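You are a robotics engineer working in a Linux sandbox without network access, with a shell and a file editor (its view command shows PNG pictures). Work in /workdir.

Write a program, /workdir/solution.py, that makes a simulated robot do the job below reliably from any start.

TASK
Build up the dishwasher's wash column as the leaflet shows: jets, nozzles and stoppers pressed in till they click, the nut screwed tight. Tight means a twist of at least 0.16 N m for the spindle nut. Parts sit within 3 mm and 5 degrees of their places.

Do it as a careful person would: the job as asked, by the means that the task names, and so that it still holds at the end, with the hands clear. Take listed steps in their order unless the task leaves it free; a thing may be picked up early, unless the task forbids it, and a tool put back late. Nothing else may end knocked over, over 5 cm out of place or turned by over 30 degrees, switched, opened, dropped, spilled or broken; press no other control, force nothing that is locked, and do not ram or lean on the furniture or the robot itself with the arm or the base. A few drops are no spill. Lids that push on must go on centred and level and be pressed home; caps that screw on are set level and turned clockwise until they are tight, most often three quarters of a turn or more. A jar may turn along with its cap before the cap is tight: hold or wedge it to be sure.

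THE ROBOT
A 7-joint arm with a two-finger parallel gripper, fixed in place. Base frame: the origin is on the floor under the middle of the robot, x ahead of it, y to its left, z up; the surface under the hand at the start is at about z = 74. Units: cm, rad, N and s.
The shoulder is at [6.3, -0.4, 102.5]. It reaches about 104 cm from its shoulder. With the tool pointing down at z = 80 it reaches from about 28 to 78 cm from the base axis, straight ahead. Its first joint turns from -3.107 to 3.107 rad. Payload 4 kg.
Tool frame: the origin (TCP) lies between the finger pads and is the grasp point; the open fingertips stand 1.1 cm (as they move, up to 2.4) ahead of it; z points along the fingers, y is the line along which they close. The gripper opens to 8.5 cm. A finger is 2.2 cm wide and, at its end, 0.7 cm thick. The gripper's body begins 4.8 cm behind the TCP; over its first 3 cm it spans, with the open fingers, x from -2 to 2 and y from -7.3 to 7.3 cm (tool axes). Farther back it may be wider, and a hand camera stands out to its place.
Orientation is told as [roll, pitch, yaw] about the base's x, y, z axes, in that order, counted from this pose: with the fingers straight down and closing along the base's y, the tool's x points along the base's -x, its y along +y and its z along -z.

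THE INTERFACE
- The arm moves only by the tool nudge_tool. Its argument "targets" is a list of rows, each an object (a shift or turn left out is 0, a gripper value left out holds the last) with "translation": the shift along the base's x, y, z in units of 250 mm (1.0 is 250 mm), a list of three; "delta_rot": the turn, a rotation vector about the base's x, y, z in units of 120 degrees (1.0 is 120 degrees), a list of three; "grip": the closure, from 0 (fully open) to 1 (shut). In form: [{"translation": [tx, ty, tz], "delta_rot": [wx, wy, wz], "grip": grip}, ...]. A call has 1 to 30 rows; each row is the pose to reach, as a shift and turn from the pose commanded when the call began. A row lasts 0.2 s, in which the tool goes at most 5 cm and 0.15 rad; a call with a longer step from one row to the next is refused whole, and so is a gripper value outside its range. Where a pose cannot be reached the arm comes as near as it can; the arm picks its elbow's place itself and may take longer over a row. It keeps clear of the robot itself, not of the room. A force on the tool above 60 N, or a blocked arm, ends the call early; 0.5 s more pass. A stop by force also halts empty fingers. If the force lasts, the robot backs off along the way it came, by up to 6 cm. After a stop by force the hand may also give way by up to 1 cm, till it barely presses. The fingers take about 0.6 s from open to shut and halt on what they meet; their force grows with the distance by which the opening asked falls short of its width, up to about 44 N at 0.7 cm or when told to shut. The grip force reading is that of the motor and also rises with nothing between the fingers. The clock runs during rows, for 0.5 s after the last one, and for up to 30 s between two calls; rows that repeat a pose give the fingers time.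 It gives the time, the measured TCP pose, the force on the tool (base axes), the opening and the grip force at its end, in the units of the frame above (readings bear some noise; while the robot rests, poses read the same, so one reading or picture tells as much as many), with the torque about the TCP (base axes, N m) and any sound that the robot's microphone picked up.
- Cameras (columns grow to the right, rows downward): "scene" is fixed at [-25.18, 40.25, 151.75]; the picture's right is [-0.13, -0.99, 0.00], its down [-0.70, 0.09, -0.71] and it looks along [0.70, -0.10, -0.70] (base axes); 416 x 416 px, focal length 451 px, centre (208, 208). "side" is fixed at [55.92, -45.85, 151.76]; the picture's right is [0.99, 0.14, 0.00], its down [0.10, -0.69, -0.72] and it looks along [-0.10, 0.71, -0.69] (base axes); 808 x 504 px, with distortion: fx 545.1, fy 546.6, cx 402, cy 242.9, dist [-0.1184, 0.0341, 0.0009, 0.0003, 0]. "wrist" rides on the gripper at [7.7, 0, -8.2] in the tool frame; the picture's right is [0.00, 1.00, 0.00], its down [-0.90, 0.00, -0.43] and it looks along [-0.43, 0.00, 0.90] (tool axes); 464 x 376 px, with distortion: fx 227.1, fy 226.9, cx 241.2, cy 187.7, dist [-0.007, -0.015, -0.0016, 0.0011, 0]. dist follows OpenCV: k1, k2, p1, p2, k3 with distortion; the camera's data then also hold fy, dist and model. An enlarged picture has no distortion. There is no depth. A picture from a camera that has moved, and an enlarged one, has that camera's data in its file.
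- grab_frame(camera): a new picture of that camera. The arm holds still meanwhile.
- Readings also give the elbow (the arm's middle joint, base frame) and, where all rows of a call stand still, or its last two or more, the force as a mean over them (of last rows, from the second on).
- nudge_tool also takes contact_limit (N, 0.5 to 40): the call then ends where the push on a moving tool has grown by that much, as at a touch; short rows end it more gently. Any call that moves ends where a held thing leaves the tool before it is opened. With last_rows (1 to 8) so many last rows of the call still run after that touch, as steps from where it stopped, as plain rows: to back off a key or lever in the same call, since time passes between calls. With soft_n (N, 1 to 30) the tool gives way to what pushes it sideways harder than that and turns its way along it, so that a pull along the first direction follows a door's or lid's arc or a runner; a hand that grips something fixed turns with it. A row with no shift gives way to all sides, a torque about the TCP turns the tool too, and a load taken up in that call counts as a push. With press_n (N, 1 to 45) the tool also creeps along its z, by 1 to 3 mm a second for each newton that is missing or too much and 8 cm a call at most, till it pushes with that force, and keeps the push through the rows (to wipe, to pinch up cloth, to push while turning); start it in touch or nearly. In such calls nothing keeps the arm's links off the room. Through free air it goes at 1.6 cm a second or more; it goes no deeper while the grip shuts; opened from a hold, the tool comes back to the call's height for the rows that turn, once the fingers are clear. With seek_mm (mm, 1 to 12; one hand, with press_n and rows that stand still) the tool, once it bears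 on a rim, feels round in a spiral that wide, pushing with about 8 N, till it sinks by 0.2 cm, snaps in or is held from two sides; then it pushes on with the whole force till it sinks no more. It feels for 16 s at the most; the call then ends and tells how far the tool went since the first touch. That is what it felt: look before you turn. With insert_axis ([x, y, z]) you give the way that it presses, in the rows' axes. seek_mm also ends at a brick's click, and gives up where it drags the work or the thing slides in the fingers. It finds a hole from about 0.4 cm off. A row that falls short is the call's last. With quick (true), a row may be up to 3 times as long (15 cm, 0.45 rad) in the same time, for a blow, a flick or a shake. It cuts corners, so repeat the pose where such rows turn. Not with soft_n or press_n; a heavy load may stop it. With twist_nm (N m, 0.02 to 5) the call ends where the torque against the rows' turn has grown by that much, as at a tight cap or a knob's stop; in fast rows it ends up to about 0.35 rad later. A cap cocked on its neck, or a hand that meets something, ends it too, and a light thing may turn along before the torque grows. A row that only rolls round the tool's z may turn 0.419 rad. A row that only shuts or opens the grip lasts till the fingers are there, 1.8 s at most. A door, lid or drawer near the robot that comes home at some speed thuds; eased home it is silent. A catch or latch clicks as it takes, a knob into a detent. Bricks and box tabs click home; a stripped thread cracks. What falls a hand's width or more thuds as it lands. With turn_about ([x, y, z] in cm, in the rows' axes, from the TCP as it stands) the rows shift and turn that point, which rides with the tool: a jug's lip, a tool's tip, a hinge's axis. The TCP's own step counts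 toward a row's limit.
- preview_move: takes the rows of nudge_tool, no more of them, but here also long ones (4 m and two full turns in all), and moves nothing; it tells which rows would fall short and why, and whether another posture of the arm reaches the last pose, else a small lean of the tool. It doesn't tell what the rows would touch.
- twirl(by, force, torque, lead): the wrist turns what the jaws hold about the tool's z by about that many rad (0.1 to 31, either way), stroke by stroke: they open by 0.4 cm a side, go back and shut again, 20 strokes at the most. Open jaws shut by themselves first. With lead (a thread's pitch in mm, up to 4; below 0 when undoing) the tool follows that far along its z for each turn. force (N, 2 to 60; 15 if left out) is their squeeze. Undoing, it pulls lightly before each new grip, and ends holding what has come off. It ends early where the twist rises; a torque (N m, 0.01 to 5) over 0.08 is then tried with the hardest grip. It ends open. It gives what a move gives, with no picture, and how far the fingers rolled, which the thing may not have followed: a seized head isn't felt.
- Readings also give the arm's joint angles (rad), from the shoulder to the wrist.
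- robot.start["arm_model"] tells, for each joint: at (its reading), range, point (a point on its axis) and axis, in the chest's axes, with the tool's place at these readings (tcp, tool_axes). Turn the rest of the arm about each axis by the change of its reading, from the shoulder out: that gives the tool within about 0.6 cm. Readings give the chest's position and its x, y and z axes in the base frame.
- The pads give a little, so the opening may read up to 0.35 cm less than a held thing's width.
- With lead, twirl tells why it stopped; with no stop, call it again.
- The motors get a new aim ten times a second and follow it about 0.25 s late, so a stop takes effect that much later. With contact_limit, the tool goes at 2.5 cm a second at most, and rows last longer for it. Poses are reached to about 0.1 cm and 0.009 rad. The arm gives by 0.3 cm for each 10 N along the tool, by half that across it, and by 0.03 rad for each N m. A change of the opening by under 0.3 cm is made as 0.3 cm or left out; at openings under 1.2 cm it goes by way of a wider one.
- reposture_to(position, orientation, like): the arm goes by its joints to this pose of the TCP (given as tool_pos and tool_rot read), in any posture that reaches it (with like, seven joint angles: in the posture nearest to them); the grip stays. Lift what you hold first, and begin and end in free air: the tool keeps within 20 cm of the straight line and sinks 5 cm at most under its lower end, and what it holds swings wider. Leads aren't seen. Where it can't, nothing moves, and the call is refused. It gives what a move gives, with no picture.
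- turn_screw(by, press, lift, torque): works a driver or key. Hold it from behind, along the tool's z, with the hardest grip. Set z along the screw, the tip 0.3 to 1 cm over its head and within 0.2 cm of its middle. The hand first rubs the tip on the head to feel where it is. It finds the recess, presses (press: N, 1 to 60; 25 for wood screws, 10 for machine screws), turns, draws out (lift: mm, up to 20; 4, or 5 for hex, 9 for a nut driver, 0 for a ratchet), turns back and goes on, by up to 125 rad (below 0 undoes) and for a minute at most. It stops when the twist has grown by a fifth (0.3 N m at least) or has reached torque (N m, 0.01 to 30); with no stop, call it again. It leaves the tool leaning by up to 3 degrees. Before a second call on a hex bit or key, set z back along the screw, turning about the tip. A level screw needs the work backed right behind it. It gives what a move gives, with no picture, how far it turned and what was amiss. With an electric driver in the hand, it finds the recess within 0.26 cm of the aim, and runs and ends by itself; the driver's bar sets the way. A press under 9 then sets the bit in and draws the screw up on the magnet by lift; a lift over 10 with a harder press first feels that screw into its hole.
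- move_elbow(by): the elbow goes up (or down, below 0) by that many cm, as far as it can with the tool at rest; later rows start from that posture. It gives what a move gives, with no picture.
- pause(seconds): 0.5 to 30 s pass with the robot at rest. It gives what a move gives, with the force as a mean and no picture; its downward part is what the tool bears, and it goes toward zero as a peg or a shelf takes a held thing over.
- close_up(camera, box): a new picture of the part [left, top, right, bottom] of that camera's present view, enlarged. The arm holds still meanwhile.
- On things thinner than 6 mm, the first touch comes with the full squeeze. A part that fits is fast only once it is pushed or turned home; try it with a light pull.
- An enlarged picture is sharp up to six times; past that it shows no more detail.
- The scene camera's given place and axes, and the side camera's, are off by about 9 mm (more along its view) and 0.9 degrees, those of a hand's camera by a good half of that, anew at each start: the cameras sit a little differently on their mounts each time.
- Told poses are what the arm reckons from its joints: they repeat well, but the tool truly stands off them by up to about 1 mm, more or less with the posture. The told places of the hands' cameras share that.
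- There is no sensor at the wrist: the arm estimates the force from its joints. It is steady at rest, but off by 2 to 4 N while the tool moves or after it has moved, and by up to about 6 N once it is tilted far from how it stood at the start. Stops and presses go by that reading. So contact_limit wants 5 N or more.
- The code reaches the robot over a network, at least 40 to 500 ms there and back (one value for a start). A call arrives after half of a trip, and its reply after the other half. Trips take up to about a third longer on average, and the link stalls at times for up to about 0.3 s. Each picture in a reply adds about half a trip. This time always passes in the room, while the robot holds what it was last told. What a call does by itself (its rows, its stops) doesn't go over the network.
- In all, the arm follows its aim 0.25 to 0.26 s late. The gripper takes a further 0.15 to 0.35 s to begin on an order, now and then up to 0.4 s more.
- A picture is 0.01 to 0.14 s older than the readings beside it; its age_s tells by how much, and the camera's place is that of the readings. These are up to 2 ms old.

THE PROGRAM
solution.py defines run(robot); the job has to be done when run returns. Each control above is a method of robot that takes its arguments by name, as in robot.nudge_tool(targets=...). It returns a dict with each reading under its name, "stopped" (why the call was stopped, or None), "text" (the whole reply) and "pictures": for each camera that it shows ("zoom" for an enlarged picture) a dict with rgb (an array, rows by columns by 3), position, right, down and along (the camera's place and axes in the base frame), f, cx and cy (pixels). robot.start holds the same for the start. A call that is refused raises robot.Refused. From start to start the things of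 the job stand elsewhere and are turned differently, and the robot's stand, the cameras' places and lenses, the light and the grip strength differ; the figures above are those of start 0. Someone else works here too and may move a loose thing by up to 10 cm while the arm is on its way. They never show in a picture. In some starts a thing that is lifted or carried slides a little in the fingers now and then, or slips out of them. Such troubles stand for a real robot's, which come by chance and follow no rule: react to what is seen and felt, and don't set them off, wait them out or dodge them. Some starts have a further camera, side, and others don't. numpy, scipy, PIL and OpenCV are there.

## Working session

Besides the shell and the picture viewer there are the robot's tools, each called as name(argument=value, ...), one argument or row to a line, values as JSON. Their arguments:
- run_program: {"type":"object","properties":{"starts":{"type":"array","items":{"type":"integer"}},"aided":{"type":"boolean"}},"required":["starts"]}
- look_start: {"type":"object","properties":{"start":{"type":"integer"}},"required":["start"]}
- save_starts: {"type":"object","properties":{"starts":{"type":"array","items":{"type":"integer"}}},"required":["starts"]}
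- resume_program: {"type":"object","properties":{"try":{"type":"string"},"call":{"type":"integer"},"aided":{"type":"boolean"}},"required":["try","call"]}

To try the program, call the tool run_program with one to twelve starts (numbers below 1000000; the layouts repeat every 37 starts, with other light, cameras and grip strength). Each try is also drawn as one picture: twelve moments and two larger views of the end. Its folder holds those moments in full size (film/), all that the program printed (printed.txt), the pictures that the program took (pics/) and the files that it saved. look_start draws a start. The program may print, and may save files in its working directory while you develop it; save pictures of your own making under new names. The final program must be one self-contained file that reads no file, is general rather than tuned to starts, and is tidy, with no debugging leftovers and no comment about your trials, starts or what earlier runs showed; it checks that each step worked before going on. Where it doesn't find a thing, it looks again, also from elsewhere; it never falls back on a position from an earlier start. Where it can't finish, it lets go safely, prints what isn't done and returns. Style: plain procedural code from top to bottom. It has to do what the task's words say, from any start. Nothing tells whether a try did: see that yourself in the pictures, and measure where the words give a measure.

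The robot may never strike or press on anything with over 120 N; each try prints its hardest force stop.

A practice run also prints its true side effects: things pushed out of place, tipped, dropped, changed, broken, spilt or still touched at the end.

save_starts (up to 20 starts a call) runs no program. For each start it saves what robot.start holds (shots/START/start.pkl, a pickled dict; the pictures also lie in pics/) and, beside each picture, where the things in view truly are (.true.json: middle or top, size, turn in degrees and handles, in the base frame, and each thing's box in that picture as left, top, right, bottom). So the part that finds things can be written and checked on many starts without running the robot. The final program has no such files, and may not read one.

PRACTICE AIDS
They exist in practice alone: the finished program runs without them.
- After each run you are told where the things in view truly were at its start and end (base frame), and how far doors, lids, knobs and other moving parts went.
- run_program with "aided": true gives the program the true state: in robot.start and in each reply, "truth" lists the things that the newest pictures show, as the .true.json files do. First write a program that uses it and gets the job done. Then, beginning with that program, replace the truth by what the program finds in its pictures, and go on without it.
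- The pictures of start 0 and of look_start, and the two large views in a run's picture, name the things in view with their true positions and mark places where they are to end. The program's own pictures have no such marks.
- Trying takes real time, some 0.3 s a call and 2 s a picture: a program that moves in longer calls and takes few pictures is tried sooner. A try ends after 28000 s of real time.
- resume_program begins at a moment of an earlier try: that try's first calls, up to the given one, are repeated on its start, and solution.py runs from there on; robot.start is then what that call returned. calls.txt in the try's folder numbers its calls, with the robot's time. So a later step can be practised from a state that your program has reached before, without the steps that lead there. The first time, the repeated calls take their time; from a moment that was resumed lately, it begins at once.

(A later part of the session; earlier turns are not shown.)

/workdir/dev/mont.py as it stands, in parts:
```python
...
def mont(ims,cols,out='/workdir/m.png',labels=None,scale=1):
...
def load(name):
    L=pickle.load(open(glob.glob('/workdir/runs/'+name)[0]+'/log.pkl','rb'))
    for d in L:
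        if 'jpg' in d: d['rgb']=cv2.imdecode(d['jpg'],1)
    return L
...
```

View /workdir/m.png

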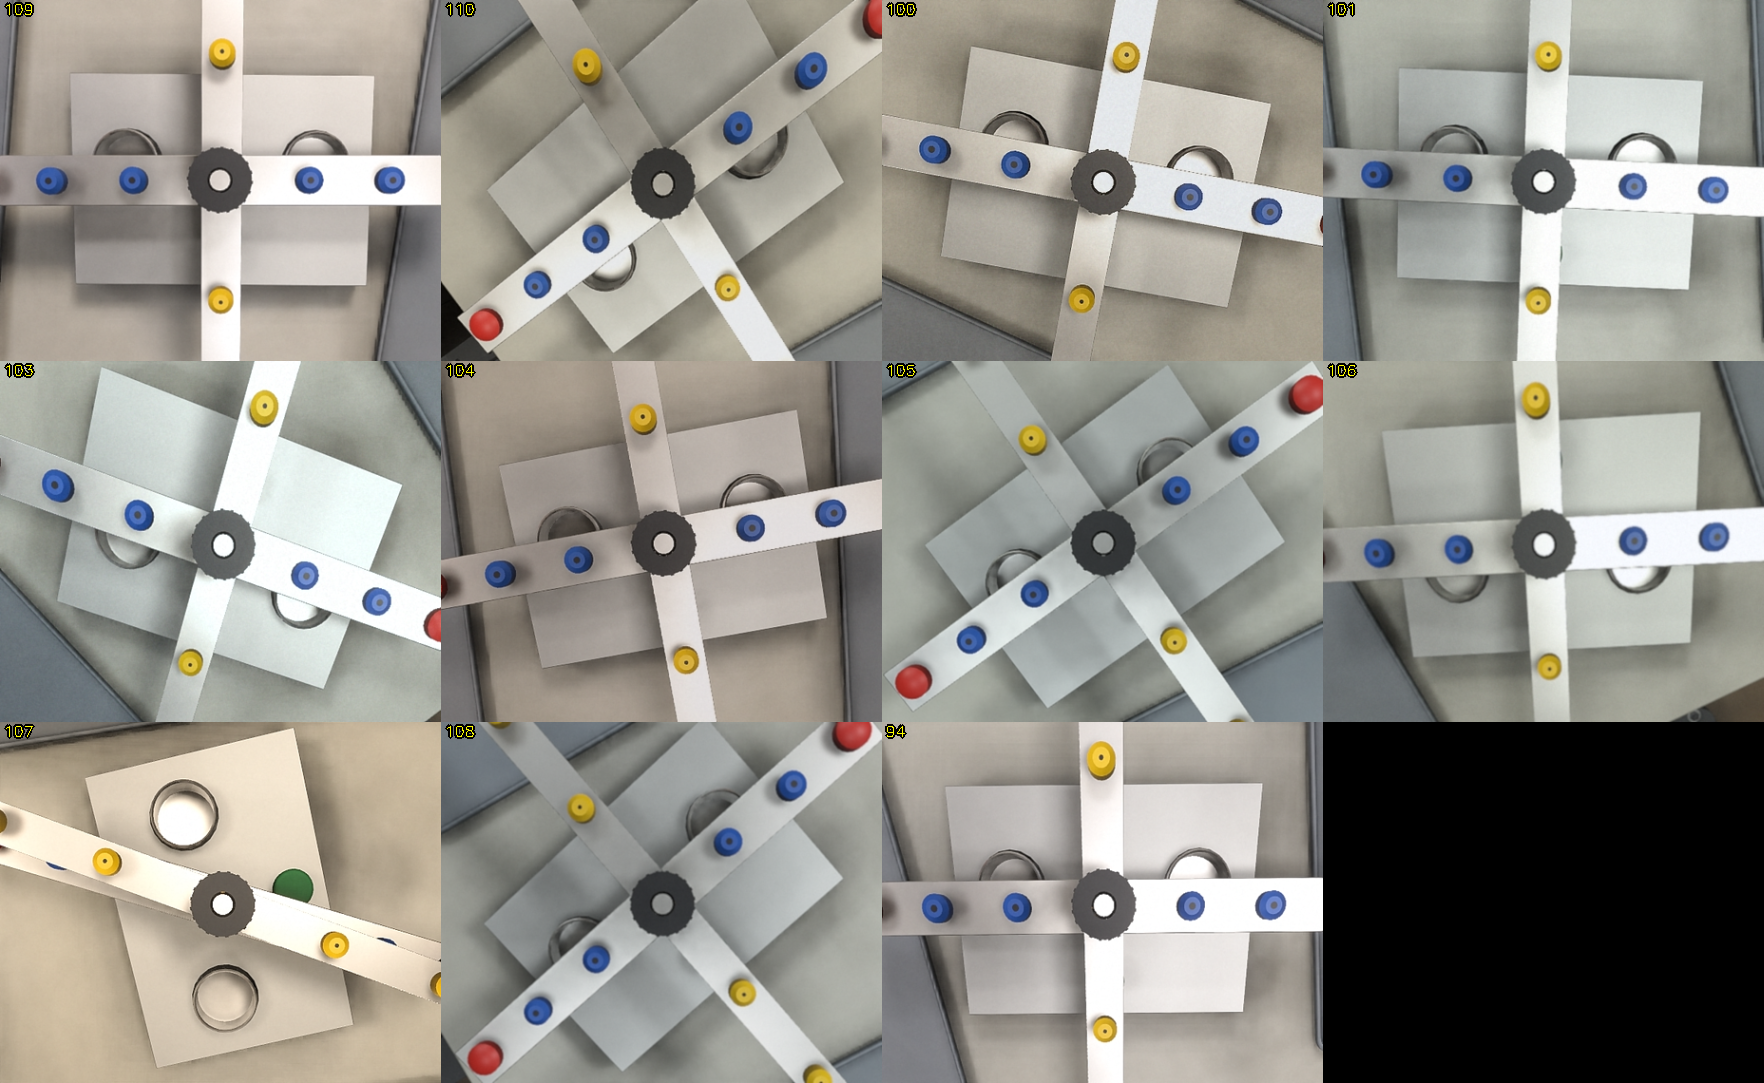

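run_program(
  starts=[102,185,186,187,188,189,190,191,192,193,194,195],
)

```text
start 102: the program ran to its end; ended at 1722 s after 915 calls; force stops 0; side effects: none; picture: runs/061_start102/film.png
truly, at the start (base frame, cm): wash column middle [43.2, -23.0, 81.1], turned 177.0 degrees; filter cup middle [58.5, -6.0, 76.1], turned 40.0 degrees; filter cup middle [57.7, -41.2, 76.1], turned -74.0 degrees; drain bung middle [58.4, -48.3, 76.2], turned 151.0 degrees; slip ring middle [36.5, -4.5, 74.8], turned -90.0 degrees; slip ring middle [40.0, -41.3, 74.8], turned -152.0 degrees; spacer bush middle [43.4, -10.4, 74.8], turned 179.0 degrees; wash arm middle [48.5, 9.0, 76.5], turned 0.0 degrees; rinse arm middle [57.6, -54.6, 76.1], turned 173.0 degrees; wash jet middle [42.3, -2.2, 75.2], turned -166.0 degrees; wash jet middle [34.2, 4.7, 75.2], turned -8.0 degrees; wash jet middle [49.7, 14.0, 74.8], turned 37.0 degrees; wash jet middle [46.6, 5.0, 75.2], turned -86.0 degrees; arm stopper middle [56.0, 2.0, 75.6], turned -90.0 degrees; arm stopper middle [47.8, -3.4, 75.4], turned 174.0 degrees; rinse nozzle middle [37.3, -62.7, 74.7], turned 97.0 degrees
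truly, at the end (base frame, cm): wash column middle [43.2, -23.0, 81.1], turned 177.0 degrees; filter cup middle [36.8, -23.8, 76.5], turned 12.0 degrees; filter cup middle [49.2, -24.5, 76.5], turned -57.0 degrees; drain bung middle [43.5, -18.3, 76.6], turned 108.0 degrees; slip ring middle [43.1, -23.0, 86.4], turned -168.0 degrees; slip ring middle [43.2, -22.9, 79.4], turned 153.0 degrees; spacer bush middle [43.1, -22.9, 83.2], turned 77.0 degrees; wash arm middle [43.2, -22.9, 81.1], turned -4.0 degrees; rinse arm middle [43.1, -22.9, 85.0], turned 87.0 degrees; wash jet middle [53.2, -23.6, 81.7], turned 86.0 degrees; wash jet middle [38.0, -22.6, 81.7], turned 49.0 degrees; wash jet middle [33.2, -22.2, 81.8], turned -123.0 degrees; wash jet middle [48.4, -23.3, 81.7], turned 69.0 degrees; arm stopper middle [57.7, -23.9, 81.7], turned -84.0 degrees; arm stopper middle [28.7, -22.0, 81.7], turned -121.0 degrees; rinse nozzle middle [43.9, -10.0, 85.5], turned 75.0 degrees
The wash column is built up.

start 185: the program ran to its end; ended at 1524 s after 926 calls; force stops 0; side effects: none; picture: runs/061_start185/film.png
truly, at the start (base frame, cm): wash column middle [47.8, 27.4, 81.1], turned -149.0 degrees; filter cup middle [43.0, 50.9, 76.1], turned -135.0 degrees; filter cup middle [68.7, 26.2, 76.1], turned 156.0 degrees; drain bung middle [72.8, 19.1, 76.2], turned -45.0 degrees; slip ring middle [25.4, 33.2, 74.8], turned -45.0 degrees; slip ring middle [55.4, 9.6, 74.8], turned 82.0 degrees; spacer bush middle [31.7, 37.2, 75.2], turned 13.0 degrees; wash arm middle [24.4, 51.3, 76.5], turned 45.0 degrees; rinse arm middle [78.0, 14.7, 76.2], turned -142.0 degrees; wash jet middle [12.6, 46.7, 74.8], turned 125.0 degrees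; wash jet middle [19.1, 35.5, 75.2], turned 27.0 degrees; wash jet middle [27.6, 44.6, 75.7], turned -45.0 degrees; wash jet middle [18.4, 52.6, 74.8], turned -125.0 degrees; arm stopper middle [36.3, 49.1, 75.4], turned 53.0 degrees; arm stopper middle [38.2, 55.2, 75.6], turned -45.0 degrees; rinse nozzle middle [63.4, 0.0, 75.1], turned 143.0 degrees
truly, at the end (base frame, cm): wash column middle [47.8, 27.4, 81.1], turned -149.0 degrees; filter cup middle [53.7, 29.5, 76.5], turned -129.0 degrees; filter cup middle [43.2, 23.3, 76.5], turned 95.0 degrees; drain bung middle [45.4, 31.4, 76.6], turned 143.0 degrees; slip ring middle [47.7, 27.4, 86.4], turned -133.0 degrees; slip ring middle [47.8, 27.4, 79.4], turned 81.0 degrees; spacer bush middle [47.8, 27.4, 83.2], turned 65.0 degrees; wash arm middle [47.8, 27.4, 81.1], turned 32.0 degrees; rinse arm middle [47.7, 27.4, 85.0], turned -59.0 degrees; wash jet middle [52.2, 30.1, 81.7], turned -74.0 degrees; wash jet middle [43.3, 24.7, 81.7], turned 38.0 degrees; wash jet middle [56.3, 32.6, 81.7], turned -73.0 degrees; wash jet middle [39.3, 22.1, 81.7], turned -132.0 degrees; arm stopper middle [35.4, 19.8, 81.7], turned -51.0 degrees; arm stopper middle [60.1, 35.0, 81.7], turned -66.0 degrees; rinse nozzle middle [41.0, 38.5, 85.5], turned 139.0 degrees
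The wash column is built up.

start 186: the program ran to its end; ended at 1506 s after 1035 calls; force stops 0; side effects: none; picture: runs/061_start186/film.png
truly, at the start (base frame, cm): wash column middle [47.3, 18.8, 81.1], turned -126.0 degrees; filter cup middle [48.5, 47.7, 76.1], turned 86.0 degrees; filter cup middle [74.7, 20.6, 76.1], turned 180.0 degrees; drain bung middle [74.1, 10.7, 76.2], turned -72.0 degrees; slip ring middle [29.0, 29.7, 74.8], turned -45.0 degrees; slip ring middle [61.4, 5.1, 74.8], turned 122.0 degrees; spacer bush middle [31.6, 35.0, 75.2], turned -93.0 degrees; wash arm middle [27.9, 47.7, 76.5], turned 45.0 degrees; rinse arm middle [78.1, 2.8, 76.1], turned -136.0 degrees; wash jet middle [21.4, 32.1, 75.2], turned 23.0 degrees; wash jet middle [19.3, 28.7, 74.8], turned 170.0 degrees; wash jet middle [26.4, 60.9, 74.8], turned 163.0 degrees; wash jet middle [30.1, 57.3, 74.8], turned -27.0 degrees; arm stopper middle [38.2, 48.1, 75.6], turned -45.0 degrees; arm stopper middle [39.2, 53.0, 75.4], turned -35.0 degrees; rinse nozzle middle [60.3, -3.8, 75.1], turned 139.0 degrees
truly, at the end (base frame, cm): wash column middle [47.3, 18.8, 81.1], turned -126.0 degrees; filter cup middle [51.9, 23.2, 76.5], turned 42.0 degrees; filter cup middle [44.6, 13.1, 76.5], turned -71.0 degrees; drain bung middle [43.5, 21.7, 76.6], turned -103.0 degrees; slip ring middle [29.0, 29.7, 74.8], turned -45.0 degrees; slip ring middle [47.3, 18.9, 79.4], turned -56.0 degrees; spacer bush middle [47.4, 18.9, 83.2], turned -50.0 degrees; wash arm middle [47.3, 18.9, 81.1], turned 173.0 degrees; rinse arm middle [48.4, 18.0, 88.2], turned -41.0 degrees; wash jet middle [57.2, 17.6, 81.7], turned -88.0 degrees; wash jet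 middle [37.3, 20.1, 81.7], turned -115.0 degrees; wash jet middle [42.1, 19.5, 81.7], turned -115.0 degrees; wash jet middle [52.4, 18.2, 81.7], turned -133.0 degrees; arm stopper middle [32.9, 20.7, 81.7], turned 49.0 degrees; arm stopper middle [61.6, 17.0, 81.7], turned -38.0 degrees; rinse nozzle middle [60.0, -3.8, 75.1], turned -179.0 degrees
Not done: the nozzle could not be mounted. Still to be mounted: 1 x ring, 4 x nozzle, 1 x nut

start 187: the program ran to its end; ended at 1753 s after 1018 calls; force stops 0; side effects: none; picture: runs/061_start187/film.png
truly, at the start (base frame, cm): wash column middle [50.6, 39.4, 81.1], turned 57.0 degrees; filter cup middle [41.5, 53.5, 76.1], turned -12.0 degrees; filter cup middle [67.0, 30.5, 76.1], turned 43.0 degrees; drain bung middle [74.7, 28.4, 76.2], turned -89.0 degrees; slip ring middle [32.7, 51.7, 74.8], turned 144.0 degrees; slip ring middle [66.2, 11.8, 74.8], turned -63.0 degrees; spacer bush middle [40.5, 45.7, 74.8], turned 153.0 degrees; wash arm middle [27.9, 61.9, 76.5], turned 45.0 degrees; rinse arm middle [73.2, 16.6, 76.2], turned 45.0 degrees; wash jet middle [24.9, 45.0, 75.2], turned 67.0 degrees; wash jet middle [18.2, 44.8, 74.8], turned -88.0 degrees; wash jet middle [17.1, 68.4, 74.8], turned -135.0 degrees; wash jet middle [26.8, 67.9, 74.8], turned 5.0 degrees; arm stopper middle [27.5, 73.7, 75.0], turned 105.0 degrees; arm stopper middle [41.7, 65.8, 75.6], turned -45.0 degrees; rinse nozzle middle [64.3, 14.4, 75.1], turned -85.0 degrees
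truly, at the end (base frame, cm): wash column middle [50.6, 39.4, 81.1], turned 57.0 degrees; filter cup middle [52.8, 45.3, 76.5], turned 2.0 degrees; filter cup middle [46.2, 34.8, 76.5], turned 134.0 degrees; drain bung middle [54.5, 36.9, 76.6], turned 98.0 degrees; slip ring middle [50.6, 39.5, 79.4], turned 26.0 degrees; slip ring middle [50.6, 39.5, 86.4], turned -116.0 degrees; spacer bush middle [50.6, 39.4, 83.2], turned -111.0 degrees; wash arm middle [50.6, 39.5, 81.1], turned 57.0 degrees; rinse arm middle [50.7, 39.5, 85.0], turned -33.0 degrees; wash jet middle [47.8, 35.1, 81.7], turned -168.0 degrees; wash jet middle [53.5, 43.8, 81.7], turned 176.0 degrees; wash jet middle [56.1, 47.8, 81.7], turned 148.0 degrees; wash jet middle [45.2, 31.1, 81.7], turned 136.0 degrees; arm stopper middle [58.6, 51.6, 81.7], turned -142.0 degrees; arm stopper middle [42.7, 27.3, 81.7], turned -138.0 degrees; rinse nozzle middle [45.2, 43.0, 85.5], turned -86.0 degrees
The wash column is built up.

start 188: the program ran to its end; ended at 1551 s after 971 calls; force stops 0; side effects: none; picture: runs/061_start188/film.png
truly, at the start (base frame, cm): wash column middle [52.5, 29.3, 81.1], turned -42.0 degrees; filter cup middle [44.7, 47.3, 76.1], turned 165.0 degrees; filter cup middle [76.9, 26.5, 76.1], turned 152.0 degrees; drain bung middle [77.2, 16.6, 76.2], turned 139.0 degrees; slip ring middle [33.2, 30.2, 74.8], turned 3.0 degrees; slip ring middle [64.5, 8.2, 74.8], turned 93.0 degrees; spacer bush middle [34.5, 36.5, 75.2], turned -118.0 degrees; wash arm middle [31.4, 51.3, 76.5], turned 45.0 degrees; rinse arm middle [76.7, 6.0, 76.2], turned 45.0 degrees; wash jet middle [29.2, 34.4, 75.2], turned 143.0 degrees; wash jet middle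 [24.7, 30.6, 74.8], turned 167.0 degrees; wash jet middle [26.0, 62.9, 74.8], turned 155.0 degrees; wash jet middle [39.0, 43.8, 75.2], turned -51.0 degrees; arm stopper middle [23.8, 55.9, 75.0], turned -124.0 degrees; arm stopper middle [45.2, 55.2, 75.6], turned -45.0 degrees; rinse nozzle middle [74.8, -7.3, 74.7], turned 48.0 degrees
truly, at the end (base frame, cm): wash column middle [52.5, 29.3, 81.1], turned -42.0 degrees; filter cup middle [57.8, 26.0, 76.5], turned 164.0 degrees; filter cup middle [48.6, 34.4, 76.5], turned 129.0 degrees; drain bung middle [49.3, 25.7, 76.6], turned -103.0 degrees; slip ring middle [52.4, 29.3, 86.4], turned -106.0 degrees; slip ring middle [52.5, 29.3, 79.4], turned 165.0 degrees; spacer bush middle [52.5, 29.3, 83.2], turned -166.0 degrees; wash arm middle [52.5, 29.3, 81.1], turned -42.0 degrees; rinse arm middle [52.5, 29.2, 85.0], turned 48.0 degrees; wash jet middle [59.9, 22.6, 81.7], turned -161.0 degrees; wash jet middle [48.6, 32.8, 81.7], turned -142.0 degrees; wash jet middle [45.1, 36.0, 81.7], turned 177.0 degrees; wash jet middle [56.4, 25.8, 81.7], turned -95.0 degrees; arm stopper middle [63.3, 19.6, 81.7], turned 35.0 degrees; arm stopper middle [41.8, 39.0, 81.7], turned -88.0 degrees; rinse nozzle middle [61.2, 38.9, 85.5], turned 170.0 degrees
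The wash column is built up.

start 189: the program ran to its end; ended at 1546 s after 903 calls; force stops 0; side effects: none; picture: runs/061_start189/film.png
truly, at the start (base frame, cm): wash column middle [42.2, 37.5, 81.1], turned -62.0 degrees; filter cup middle [33.7, 56.2, 76.1], turned -2.0 degrees; filter cup middle [64.0, 36.1, 76.1], turned 50.0 degrees; drain bung middle [69.3, 29.7, 76.2], turned -45.0 degrees; slip ring middle [20.1, 41.4, 74.8], turned 154.0 degrees; slip ring middle [54.1, 18.6, 74.8], turned -111.0 degrees; spacer bush middle [29.7, 51.6, 75.2], turned -45.0 degrees; wash arm middle [30.9, 72.0, 76.4], turned 43.0 degrees; rinse arm middle [66.1, 16.6, 76.2], turned 45.0 degrees; wash jet middle [10.0, 64.2, 74.8], turned -47.0 degrees; wash jet middle [13.6, 49.7, 75.2], turned 83.0 degrees; wash jet middle [17.3, 69.4, 74.8], turned 73.0 degrees; wash jet middle [21.3, 71.4, 74.8], turned -179.0 degrees; arm stopper middle [12.5, 67.8, 75.0], turned 97.0 degrees; arm stopper middle [34.6, 65.8, 75.6], turned -45.0 degrees; rinse nozzle middle [52.7, 8.8, 75.1], turned 120.0 degrees
truly, at the end (base frame, cm): wash column middle [42.2, 37.5, 81.1], turned -62.0 degrees; filter cup middle [40.4, 43.6, 76.5], turned 61.0 degrees; filter cup middle [46.1, 32.6, 76.5], turned -107.0 degrees; drain bung middle [38.1, 35.3, 76.6], turned -132.0 degrees; slip ring middle [42.2, 37.4, 86.4], turned 154.0 degrees; slip ring middle [42.1, 37.5, 79.4], turned 160.0 degrees; spacer bush middle [42.2, 37.5, 83.2], turned 74.0 degrees; wash arm middle [42.1, 37.5, 81.1], turned -62.0 degrees; rinse arm middle [42.2, 37.4, 85.0], turned 28.0 degrees; wash jet middle [37.5, 46.3, 81.7], turned -165.0 degrees; wash jet middle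 [44.5, 32.9, 81.7], turned -161.0 degrees; wash jet middle [39.7, 42.1, 81.7], turned -162.0 degrees; wash jet middle [46.8, 28.6, 81.7], turned -142.0 degrees; arm stopper middle [35.4, 50.3, 81.7], turned 109.0 degrees; arm stopper middle [48.8, 24.6, 81.7], turned 133.0 degrees; rinse nozzle middle [36.5, 34.4, 85.5], turned -93.0 degrees
The wash column is built up.

start 190: the program ran to its end; ended at 1773 s after 936 calls; force stops 0; side effects: none; picture: runs/061_start190/film.png
truly, at the start (base frame, cm): wash column middle [53.8, 29.6, 81.1], turned -44.0 degrees; filter cup middle [48.6, 69.6, 75.7], turned 154.0 degrees; filter cup middle [70.8, 21.4, 76.1], turned 50.0 degrees; drain bung middle [79.9, 19.1, 76.2], turned -45.0 degrees; slip ring middle [33.8, 32.3, 74.8], turned 48.0 degrees; slip ring middle [58.7, 7.1, 74.8], turned -45.0 degrees; spacer bush middle [41.7, 42.6, 75.2], turned -103.0 degrees; wash arm middle [28.1, 50.9, 76.4], turned 54.0 degrees; rinse arm middle [76.7, 6.0, 76.2], turned 45.0 degrees; wash jet middle [29.5, 35.7, 75.2], turned 138.0 degrees; wash jet middle [33.8, 39.6, 75.2], turned 117.0 degrees; wash jet middle [34.6, 44.6, 75.7], turned -45.0 degrees; wash jet middle [42.4, 48.5, 75.2], turned 104.0 degrees; arm stopper middle [23.9, 60.8, 75.0], turned -34.0 degrees; arm stopper middle [34.8, 49.9, 75.4], turned -158.0 degrees; rinse nozzle middle [60.6, -0.3, 75.2], turned 91.0 degrees
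truly, at the end (base frame, cm): wash column middle [53.8, 29.6, 81.1], turned -44.0 degrees; filter cup middle [50.2, 34.8, 76.5], turned 4.0 degrees; filter cup middle [59.0, 26.2, 76.5], turned 29.0 degrees; drain bung middle [50.5, 26.1, 76.6], turned 10.0 degrees; slip ring middle [53.8, 29.6, 86.4], turned -38.0 degrees; slip ring middle [53.8, 29.6, 79.4], turned -6.0 degrees; spacer bush middle [53.8, 29.6, 83.2], turned -110.0 degrees; wash arm middle [53.8, 29.6, 81.1], turned -44.0 degrees; rinse arm middle [53.8, 29.6, 85.0], turned 46.0 degrees; wash jet middle [46.6, 36.6, 81.7], turned 84.0 degrees; wash jet middle [50.1, 33.2, 81.7], turned -128.0 degrees; wash jet middle [57.6, 26.0, 81.7], turned -22.0 degrees; wash jet middle [61.0, 22.7, 81.7], turned -148.0 degrees; arm stopper middle [43.4, 39.7, 81.7], turned 28.0 degrees; arm stopper middle [64.3, 19.6, 81.7], turned -81.0 degrees; rinse nozzle middle [49.3, 24.9, 85.5], turned 116.0 degrees
The wash column is built up.

start 191: the program ran to its end; ended at 1885 s after 1138 calls; force stops 0; side effects: none; picture: runs/061_start191/film.png
truly, at the start (base frame, cm): wash column middle [50.8, 36.9, 81.1], turned -48.0 degrees; filter cup middle [45.3, 60.1, 76.1], turned -45.0 degrees; filter cup middle [71.6, 36.6, 76.1], turned 50.0 degrees; drain bung middle [74.7, 24.3, 76.2], turned -89.0 degrees; slip ring middle [34.4, 53.0, 74.8], turned 156.0 degrees; slip ring middle [70.3, 0.3, 74.4], turned 70.0 degrees; spacer bush middle [38.6, 45.4, 74.8], turned 156.0 degrees; wash arm middle [27.9, 61.9, 76.5], turned 45.0 degrees; rinse arm middle [73.2, 16.6, 76.2], turned 45.0 degrees; wash jet middle [29.9, 48.9, 75.2], turned 84.0 degrees; wash jet middle [26.4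, 54.5, 75.2], turned 177.0 degrees; wash jet middle [30.0, 58.3, 75.2], turned 0.0 degrees; wash jet middle [39.5, 59.6, 75.2], turned 82.0 degrees; arm stopper middle [25.8, 74.2, 75.0], turned 4.0 degrees; arm stopper middle [23.8, 69.6, 75.0], turned 50.0 degrees; rinse nozzle middle [58.8, 19.0, 75.1], turned 109.0 degrees
truly, at the end (base frame, cm): wash column middle [50.8, 36.9, 81.1], turned -48.0 degrees; filter cup middle [47.6, 42.3, 76.5], turned -102.0 degrees; filter cup middle [55.9, 33.1, 76.5], turned 83.0 degrees; drain bung middle [47.3, 33.9, 76.6], turned -22.0 degrees; slip ring middle [50.8, 37.0, 86.4], turned 78.0 degrees; slip ring middle [50.8, 37.0, 79.4], turned -114.0 degrees; spacer bush middle [50.9, 36.9, 83.2], turned 151.0 degrees; wash arm middle [50.9, 37.0, 81.1], turned 132.0 degrees; rinse arm middle [50.8, 37.0, 85.0], turned 42.0 degrees; wash jet middle [47.4, 40.8, 81.7], turned 3.0 degrees; wash jet middle [57.6, 29.5, 81.7], turned -113.0 degrees; wash jet middle [54.3, 33.1, 81.7], turned 54.0 degrees; wash jet middle [44.2, 44.4, 81.7], turned 25.0 degrees; arm stopper middle [41.2, 47.7, 81.7], turned 135.0 degrees; arm stopper middle [60.6, 26.2, 81.7], turned 162.0 degrees; rinse nozzle middle [41.2, 28.3, 85.6], turned -99.0 degrees
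The wash column is built up.

start 192: the program ran to its end; ended at 2048 s after 980 calls; force stops 0; side effects: none; picture: runs/061_start192/film.png
truly, at the start (base frame, cm): wash column middle [51.0, 30.4, 81.1], turned -38.0 degrees; filter cup middle [45.4, 51.7, 76.1], turned 155.0 degrees; filter cup middle [73.2, 30.0, 76.1], turned -107.0 degrees; drain bung middle [76.4, 22.7, 76.2], turned -45.0 degrees; slip ring middle [31.9, 36.4, 74.8], turned 134.0 degrees; slip ring middle [55.7, 7.7, 74.8], turned -98.0 degrees; spacer bush middle [42.6, 41.0, 74.8], turned 103.0 degrees; wash arm middle [27.9, 54.8, 76.5], turned 45.0 degrees; rinse arm middle [73.2, 9.6, 76.2], turned 45.0 degrees; wash jet middle [29.5, 49.4, 75.5], turned 145.0 degrees; wash jet middle [16.6, 50.7, 74.8], turned 11.0 degrees; wash jet middle [34.1, 46.6, 75.2], turned 36.0 degrees; wash jet middle [30.9, 65.3, 74.8], turned -54.0 degrees; arm stopper middle [34.8, 55.5, 75.4], turned 77.0 degrees; arm stopper middle [41.7, 58.7, 75.6], turned -45.0 degrees; rinse nozzle middle [62.0, 11.8, 75.1], turned 177.0 degrees
truly, at the end (base frame, cm): wash column middle [51.0, 30.4, 81.1], turned -38.0 degrees; filter cup middle [56.4, 27.5, 76.5], turned 37.0 degrees; filter cup middle [46.8, 35.3, 76.5], turned -158.0 degrees; drain bung middle [48.0, 26.8, 76.6], turned -14.0 degrees; slip ring middle [51.0, 30.4, 79.4], turned 25.0 degrees; slip ring middle [51.0, 30.4, 86.4], turned -65.0 degrees; spacer bush middle [51.0, 30.4, 83.2], turned -76.0 degrees; wash arm middle [51.0, 30.4, 81.1], turned -39.0 degrees; rinse arm middle [51.0, 30.4, 85.0], turned -129.0 degrees; wash jet middle [43.2, 36.7, 81.7], turned 62.0 degrees; wash jet middle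 [46.9, 33.7, 81.7], turned 49.0 degrees; wash jet middle [55.0, 27.1, 81.7], turned -175.0 degrees; wash jet middle [58.8, 24.1, 81.7], turned -134.0 degrees; arm stopper middle [62.3, 21.3, 81.7], turned -37.0 degrees; arm stopper middle [39.7, 39.5, 81.7], turned -129.0 degrees; rinse nozzle middle [42.9, 20.2, 85.5], turned -11.0 degrees
The wash column is built up.

start 193: the program ran to its end; ended at 1403 s after 810 calls; force stops 0; side effects: none; picture: runs/061_start193/film.png
truly, at the start (base frame, cm): wash column middle [42.7, 30.8, 81.1], turned 145.0 degrees; filter cup middle [41.7, 56.6, 76.1], turned -45.0 degrees; filter cup middle [66.6, 29.9, 76.1], turned -78.0 degrees; drain bung middle [71.6, 21.1, 76.2], turned 149.0 degrees; slip ring middle [26.6, 41.7, 74.8], turned -115.0 degrees; slip ring middle [51.6, 14.2, 74.8], turned -45.0 degrees; spacer bush middle [33.2, 48.1, 75.2], turned -45.0 degrees; wash arm middle [24.4, 58.3, 76.5], turned 45.0 degrees; rinse arm middle [69.6, 13.1, 76.2], turned 45.0 degrees; wash jet middle [8.0, 45.9, 74.8], turned -65.0 degrees; wash jet middle [21.2, 40.0, 75.2], turned 59.0 degrees; wash jet middle [22.3, 64.8, 75.1], turned 136.0 degrees; wash jet middle [17.3, 64.9, 74.8], turned -12.0 degrees; arm stopper middle [30.2, 59.2, 75.4], turned 48.0 degrees; arm stopper middle [37.1, 65.1, 75.4], turned 141.0 degrees; rinse nozzle middle [63.9, 12.2, 75.1], turned 154.0 degrees
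truly, at the end (base frame, cm): wash column middle [42.7, 30.8, 81.1], turned 145.0 degrees; filter cup middle [47.1, 26.3, 76.5], turned 165.0 degrees; filter cup middle [37.0, 33.3, 76.5], turned 50.0 degrees; drain bung middle [45.5, 34.7, 76.6], turned 43.0 degrees; slip ring middle [42.8, 30.8, 86.4], turned -132.0 degrees; slip ring middle [42.7, 30.8, 79.4], turned -34.0 degrees; spacer bush middle [42.7, 30.8, 83.2], turned -126.0 degrees; wash arm middle [42.7, 30.8, 81.1], turned -35.0 degrees; rinse arm middle [42.8, 30.8, 85.0], turned -125.0 degrees; wash jet middle [46.9, 27.8, 81.7], turned -116.0 degrees; wash jet middle [38.4, 33.8, 81.7], turned 69.0 degrees; wash jet middle [34.5, 36.6, 81.7], turned -120.0 degrees; wash jet middle [50.8, 25.0, 81.7], turned -114.0 degrees; arm stopper middle [30.8, 39.2, 81.7], turned 172.0 degrees; arm stopper middle [54.5, 22.4, 81.7], turned 75.0 degrees; rinse nozzle middle [39.0, 25.4, 85.5], turned -69.0 degrees
The wash column is built up.

start 194: the program ran to its end; ended at 1529 s after 943 calls; force stops 0; side effects: none; picture: runs/061_start194/film.png
truly, at the start (base frame, cm): wash column middle [40.9, 28.9, 81.1], turned -85.0 degrees; filter cup middle [33.5, 49.7, 76.1], turned -140.0 degrees; filter cup middle [64.3, 28.7, 76.1], turned 12.0 degrees; drain bung middle [63.9, 18.8, 76.2], turned 54.0 degrees; slip ring middle [18.9, 35.6, 74.8], turned 167.0 degrees; slip ring middle [52.5, 11.3, 74.8], turned -50.0 degrees; spacer bush middle [24.2, 41.0, 75.2], turned -25.0 degrees; wash arm middle [20.8, 54.8, 76.5], turned 45.0 degrees; rinse arm middle [66.1, 9.6, 76.2], turned 45.0 degrees; wash jet middle [10.3, 51.8, 75.1], turned 122.0 degrees; wash jet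 middle [14.2, 31.2, 74.8], turned -81.0 degrees; wash jet middle [31.1, 54.9, 75.7], turned 148.0 degrees; wash jet middle [25.3, 53.7, 75.2], turned 109.0 degrees; arm stopper middle [18.1, 65.5, 75.0], turned 40.0 degrees; arm stopper middle [22.3, 68.7, 75.0], turned 50.0 degrees; rinse nozzle middle [52.9, 0.3, 75.1], turned -167.0 degrees
truly, at the end (base frame, cm): wash column middle [40.9, 28.9, 81.1], turned -85.0 degrees; filter cup middle [42.5, 22.8, 76.5], turned 99.0 degrees; filter cup middle [41.5, 35.2, 76.5], turned 55.0 degrees; drain bung middle [36.2, 28.5, 76.6], turned -45.0 degrees; slip ring middle [40.8, 28.8, 86.4], turned 131.0 degrees; slip ring middle [40.8, 28.9, 79.4], turned -126.0 degrees; spacer bush middle [40.8, 28.9, 83.2], turned -83.0 degrees; wash arm middle [40.8, 28.9, 81.1], turned 95.0 degrees; rinse arm middle [40.8, 28.8, 85.0], turned 5.0 degrees; wash jet middle [41.2, 23.7, 81.7], turned 26.0 degrees; wash jet middle [41.6, 18.9, 81.7], turned -68.0 degrees; wash jet middle [40.4, 34.1, 81.7], turned -152.0 degrees; wash jet middle [40.0, 38.9, 81.7], turned 147.0 degrees; arm stopper middle [39.6, 43.4, 81.7], turned 35.0 degrees; arm stopper middle [42.0, 14.5, 81.7], turned -151.0 degrees; rinse nozzle middle [34.4, 28.3, 85.5], turned 119.0 degrees
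The wash column is built up.

start 195: the program ran to its end; ended at 1758 s after 899 calls; force stops 0; side effects: none; picture: runs/061_start195/film.png
truly, at the start (base frame, cm): wash column middle [53.3, 28.2, 81.1], turned 12.0 degrees; filter cup middle [52.3, 53.0, 76.1], turned -45.0 degrees; filter cup middle [74.2, 23.9, 76.1], turned -113.0 degrees; drain bung middle [80.5, 21.8, 76.2], turned 156.0 degrees; slip ring middle [37.6, 34.9, 74.8], turned 4.0 degrees; slip ring middle [60.7, 9.8, 74.8], turned 15.0 degrees; spacer bush middle [46.0, 46.3, 75.2], turned -70.0 degrees; wash arm middle [35.0, 54.8, 76.5], turned 45.0 degrees; rinse arm middle [80.3, 9.5, 76.2], turned 45.0 degrees; wash jet middle [37.1, 41.7, 75.2], turned 147.0 degrees; wash jet middle [24.6, 37.8, 74.8], turned 152.0 degrees; wash jet middle [34.2, 65.0, 74.8], turned -63.0 degrees; wash jet middle [41.7, 51.6, 75.7], turned -45.0 degrees; arm stopper middle [28.6, 62.0, 75.0], turned 53.0 degrees; arm stopper middle [48.8, 58.7, 75.6], turned -45.0 degrees; rinse nozzle middle [67.3, 16.0, 75.1], turned -38.0 degrees
truly, at the end (base frame, cm): wash column middle [53.3, 28.2, 81.1], turned 12.0 degrees; filter cup middle [59.2, 30.7, 76.5], turned 70.0 degrees; filter cup middle [46.9, 28.2, 76.5], turned 178.0 degrees; drain bung middle [54.3, 23.7, 76.6], turned -62.0 degrees; slip ring middle [53.4, 28.2, 86.4], turned -39.0 degrees; slip ring middle [53.4, 28.2, 79.4], turned -10.0 degrees; spacer bush middle [53.3, 28.2, 83.2], turned -131.0 degrees; wash arm middle [53.4, 28.2, 81.1], turned 12.0 degrees; rinse arm middle [53.4, 28.2, 85.0], turned -78.0 degrees; wash jet middle [63.2, 30.2, 81.7], turned -129.0 degrees; wash jet middle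 [43.6, 26.2, 81.7], turned 118.0 degrees; wash jet middle [58.5, 29.2, 81.7], turned 128.0 degrees; wash jet middle [48.3, 27.1, 81.7], turned 1.0 degrees; arm stopper middle [39.2, 25.3, 81.7], turned 80.0 degrees; arm stopper middle [67.6, 31.1, 81.7], turned -97.0 degrees; rinse nozzle middle [56.1, 15.5, 85.5], turned -33.0 degrees
The wash column is built up.
```

```bash
cd /workdir; cp solution.py final_v2.py; python3 - <<'E'
import glob,re
calls=[l.split() for l in open('runs/061_start186/calls.txt')]
cl=[c for c in calls if c[-1] in('close_up','grab_frame')]
ps=sorted(glob.glob('runs/061_start186/pics/*.png'),key=lambda f:int(re.findall(r'/(\d+)_',f)[0]))
print(len(cl),len(ps))
m=dict(zip([c[0] for c in cl][::-1],ps[::-1]))
import json
for c in calls[600:790]:
    if c[0] in m:
        j=json.load(open(m[c[0]][:-3]+'json')); print('\n',c[0],c[1],m[c[0]].split('/')[-1],j['position'],j['f'],end=' | ')
    else: print(c[1] if c[-1]=='nudge_tool' else c[-1],end=' ')
E
```

```text
293 296
871.8 873.0 874.0 877.0 move_elbow 
 606 878.3 374_zoom.png [51.94, 25.07, 99.33] 474.5 | 883.2 883.9 
 609 884.0 259_zoom.png [61.1, 54.25, 101.24] 1358.7 | 884.9 886.6 889.4 890.1 891.3 892.5 
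 616 892.6 016_zoom.png [38.93, 47.76, 119.01] 442.6 | 893.9 894.7 898.5 move_elbow 901.5 
 622 901.5 063_zoom.png [46.02, 13.37, 106.95] 443.1 | 
 623 901.7 876_zoom.png [60.87, 8.0, 97.45] 1358.7 | 902.6 903.8 905.9 906.9 909.7 911.1 912.1 913.0 915.0 916.2 917.2 923.8 move_elbow 926.0 
 638 926.1 742_zoom.png [47.41, 19.0, 115.18] 713.0 | 926.9 928.1 929.9 930.7 931.9 933.2 
 645 933.3 315_zoom.png [41.37, 18.21, 92.36] 991.2 | 934.6 935.4 937.8 
 649 937.8 526_zoom.png [22.2, 54.1, 87.3] 976.6 | 938.7 939.9 942.1 943.4 948.2 949.0 950.0 951.0 
 658 951.1 074_zoom.png [42.89, 20.38, 107.0] 444.5 | 952.2 957.4 move_elbow 960.4 
 663 960.5 224_zoom.png [63.15, 9.76, 119.01] 459.2 | 961.3 963.3 964.1 965.2 
 668 965.3 257_zoom.png [57.92, 59.24, 101.17] 1358.7 | 966.6 967.4 971.1 
 672 971.2 125_zoom.png [44.29, 39.13, 93.03] 1035.9 | 972.1 974.3 977.6 983.0 
 677 983.1 673_zoom.png [57.8, 8.89, 94.15] 542.7 | 984.2 985.4 986.4 
 681 986.4 768_zoom.png [30.36, 54.45, 92.99] 1127.3 | 988.6 
 683 988.6 1000_zoom.png [60.91, 7.9, 97.2] 1358.7 | 990.2 
 685 990.2 479_zoom.png [32.85, 49.41, 83.82] 1358.7 | 994.7 
 687 994.7 241_zoom.png [48.59, 47.73, 96.9] 1122.8 | 
 688 996.8 220_zoom.png [58.76, 24.04, 118.97] 454.7 | 998.7 
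 690 998.8 979_zoom.png [30.48, 54.37, 93.15] 1129.6 | 1002.8 1003.6 
 693 1003.7 1001_zoom.png [60.85, 7.94, 97.17] 535.2 | 1004.9 1006.1 1007.2 
 697 1007.3 128_zoom.png [74.3, 10.87, 98.0] 1130.7 | 1008.2 1009.9 1012.9 1013.6 1014.8 
 703 1014.9 1079_zoom.png [60.85, 8.05, 97.26] 1358.7 | 1016.1 1017.1 1022.7 1024.5 1027.8 1028.5 1029.7 1030.7 1032.2 
 713 1032.2 173_zoom.png [55.4, 5.3, 96.97] 1126.2 | 1033.7 
 715 1033.8 882_zoom.png [60.84, 7.91, 97.34] 1358.7 | 1035.7 1036.5 
 718 1036.5 1066_zoom.png [30.08, 53.0, 87.89] 977.5 | 1037.4 1039.2 1041.8 1042.5 1043.7 1044.9 
 725 1045.0 227_zoom.png [63.72, -5.31, 119.05] 460.0 | 1046.2 1047.1 1053.8 1054.6 move_elbow 
 731 1056.8 032_zoom.png [60.85, -18.93, 119.01] 443.9 | 
 732 1057.0 915_zoom.png [47.48, 18.89, 121.19] 707.6 | 1059.8 
 734 1059.9 378_zoom.png [42.0, 54.92, 89.52] 984.3 | 1062.2 1064.8 
 737 1064.9 048_zoom.png [58.74, 19.36, 119.06] 224.3 | 
 738 1065.0 927_zoom.png [47.42, 18.94, 121.06] 706.2 | 1067.8 
 740 1067.9 204_zoom.png [41.34, 30.76, 90.01] 1008.1 | 1070.3 1073.0 
 743 1073.0 745_zoom.png [75.72, 9.72, 88.56] 980.8 | 
 744 1073.2 164_zoom.png [74.84, 20.85, 96.94] 1125.0 | 1076.2 
 746 1076.3 839_zoom.png [60.78, 8.01, 97.29] 536.5 | 1078.4 1083.0 1084.9 1088.0 1088.8 1090.0 1091.0 1092.4 
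 755 1092.5 749_zoom.png [75.24, 9.86, 88.49] 974.1 | 1094.0 
 757 1094.1 735_zoom.png [47.3, 18.95, 115.18] 647.7 | 1095.9 
 759 1096.0 522_zoom.png [15.83, 48.72, 92.75] 1123.9 | 1096.8 1098.0 1099.8 1102.3 1103.0 1104.2 1105.4 
 767 1105.5 1050_zoom.png [60.91, 8.03, 97.04] 529.4 | 1106.7 1107.6 1114.2 move_elbow 
 772 1116.3 137_zoom.png [61.41, 5.06, 95.61] 1026.5 | 
 773 1116.4 046_zoom.png [57.32, 22.56, 118.98] 224.3 | 1119.4 
 775 1119.5 900_zoom.png [30.07, 52.96, 87.94] 979.2 | 1121.7 1124.3 
 778 1124.4 541_zoom.png [44.57, 29.28, 94.21] 543.3 | 
 779 1124.6 591_zoom.png [34.59, 47.86, 88.1] 986.0 | 1127.5 
 781 1127.6 835_zoom.png [47.38, 18.93, 121.21] 708.9 | 1129.9 1132.5 
 784 1132.6 853_zoom.png [30.46, 54.41, 93.07] 1126.2 | 
 785 1132.7 448_zoom.png [20.82, 37.89, 86.78] 940.6 | 1135.7 
 787 1135.7 030_zoom.png [63.91, -4.12, 119.01] 443.3 | 1138.0 1142.5 1144.3 
```

View /workdir/runs/061_start186/film.png

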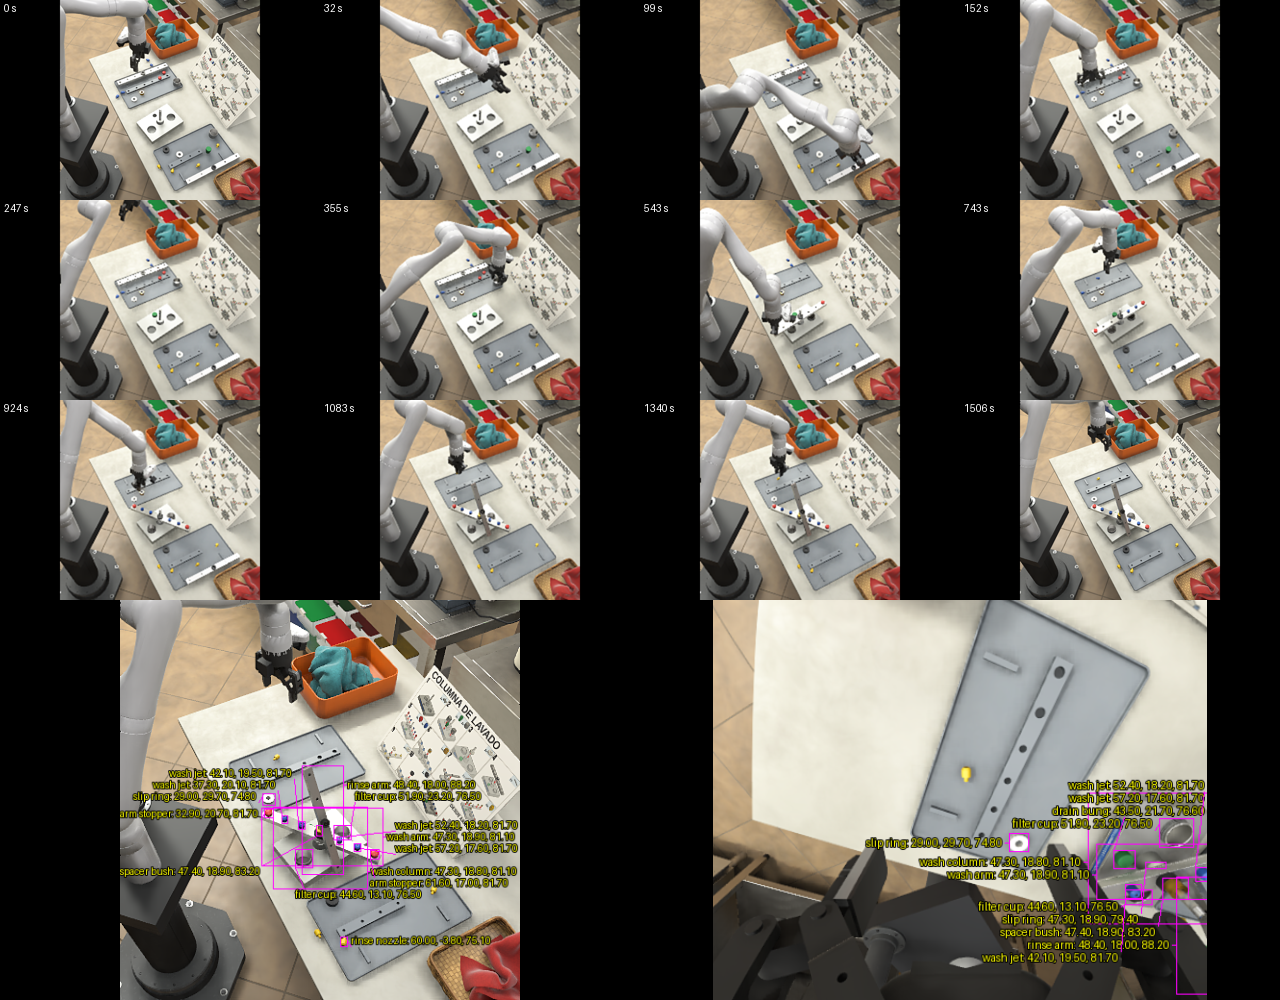

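```bash
cd /workdir; cat > dev/t93.py <<'E'
import sys; sys.path.insert(0,'/workdir/dev')
from mont import mont
import glob,re,json,cv2,os
run,a,b=sys.argv[1],int(sys.argv[2]),int(sys.argv[3])
calls=[l.split() for l in open(f'/workdir/runs/{run}/calls.txt')]
cl=[c for c in calls if c[-1] in('close_up','grab_frame')]
ps=sorted(glob.glob(f'/workdir/runs/{run}/pics/*.png'),key=lambda f:int(os.path.basename(f).split('_')[0]))
m=dict(zip([c[0] for c in cl][::-1],ps[::-1])); ims=[]; labs=[]
for c in calls[a:b]:
    if c[0] in m:
        j=json.load(open(m[c[0]][:-3]+'json')); print('\n',c[0],c[1],m[c[0]].split('/')[-1],j['position'],j['along'],j['f'],end=' | ')
        ims.append(cv2.imread(m[c[0]])[...,::-1].copy()); labs.append(c[0])
    else: print(c[1] if c[-1]=='nudge_tool' else c[-1],end=' ')
mont(ims,int(sys.argv[4]),labels=labs,scale=float(sys.argv[5]))
E
python3 dev/t93.py 061_start186 655 735 5 0.7
```

```text
950.0 951.0 
 658 951.1 709_zoom.png [54.28, 21.98, 96.76] [-0.3823, -0.1687, -0.9085] 959.1 | 952.2 957.4 move_elbow 960.4 
 663 960.5 714_zoom.png [68.27, -6.73, 86.27] [0.5099, 0.4995, -0.7003] 460.1 | 961.3 963.3 964.1 965.2 
 668 965.3 719_zoom.png [68.44, -6.69, 82.8] [0.5103, 0.4998, -0.6998] 597.5 | 966.6 967.4 971.1 
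 672 971.2 723_zoom.png [58.58, 10.67, 97.65] [-0.5772, 0.4249, -0.6974] 603.0 | 972.1 974.3 977.6 983.0 
 677 983.1 729_zoom.png [59.7, 10.59, 92.19] [-0.6923, 0.4688, -0.5486] 602.6 | 984.2 985.4 986.4 
 681 986.4 733_zoom.png [59.75, 10.62, 95.83] [-0.6905, 0.468, -0.5516] 447.3 | 988.6 
 683 988.6 735_zoom.png [47.3, 18.95, 115.18] [-0.4017, 0.1551, -0.9025] 647.7 | 990.2 
 685 990.2 737_zoom.png [47.41, 18.98, 106.18] [-0.4043, 0.1549, -0.9014] 658.7 | 994.7 
 687 994.7 739_zoom.png [47.4, 18.98, 130.19] [-0.137, 0.0532, -0.9892] 704.5 | 
 688 996.8 740_zoom.png [47.42, 18.97, 130.15] [-0.1372, 0.0524, -0.9892] 1058.3 | 998.7 
 690 998.8 742_zoom.png [47.41, 19.0, 115.18] [-0.1371, 0.0522, -0.9892] 713.0 | 1002.8 1003.6 
 693 1003.7 745_zoom.png [75.72, 9.72, 88.56] [-0.232, -0.3611, -0.9032] 980.8 | 1004.9 1006.1 1007.2 
 697 1007.3 749_zoom.png [75.24, 9.86, 88.49] [-0.2282, -0.363, -0.9034] 974.1 | 1008.2 1009.9 1012.9 1013.6 1014.8 
 703 1014.9 755_zoom.png [75.21, 9.86, 85.08] [-0.2278, -0.3629, -0.9036] 1358.7 | 1016.1 1017.1 1022.7 1024.5 1027.8 1028.5 1029.7 1030.7 1032.2 
 713 1032.2 766_zoom.png [25.88, 44.31, 96.19] [-0.1681, -0.3868, -0.9067] 1033.1 | 1033.7 
 715 1033.8 768_zoom.png [30.36, 54.45, 92.99] [-0.1702, -0.3909, -0.9046] 1127.3 | 1035.7 1036.5 
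 718 1036.5 771_zoom.png [29.88, 52.95, 87.99] [-0.2047, -0.459, -0.8646] 981.7 | 1037.4 1039.2 1041.8 1042.5 1043.7 1044.9 
 725 1045.0 778_zoom.png [29.94, 52.93, 84.45] [-0.2092, -0.4571, -0.8645] 1358.7 | 1046.2 1047.1 1053.8 1054.6 move_elbow 
 731 1056.8 784_zoom.png [58.48, 2.04, 97.19] [-0.0596, 0.8614, -0.5044] 1358.7 | 
 732 1057.0 785_zoom.png [58.48, 2.03, 97.19] [-0.0596, 0.8614, -0.5043] 531.7 | 1059.8 
 734 1059.9 787_zoom.png [47.32, 18.95, 121.19] [0.0059, -0.1398, -0.9901] 708.9 | 1062.2 
```

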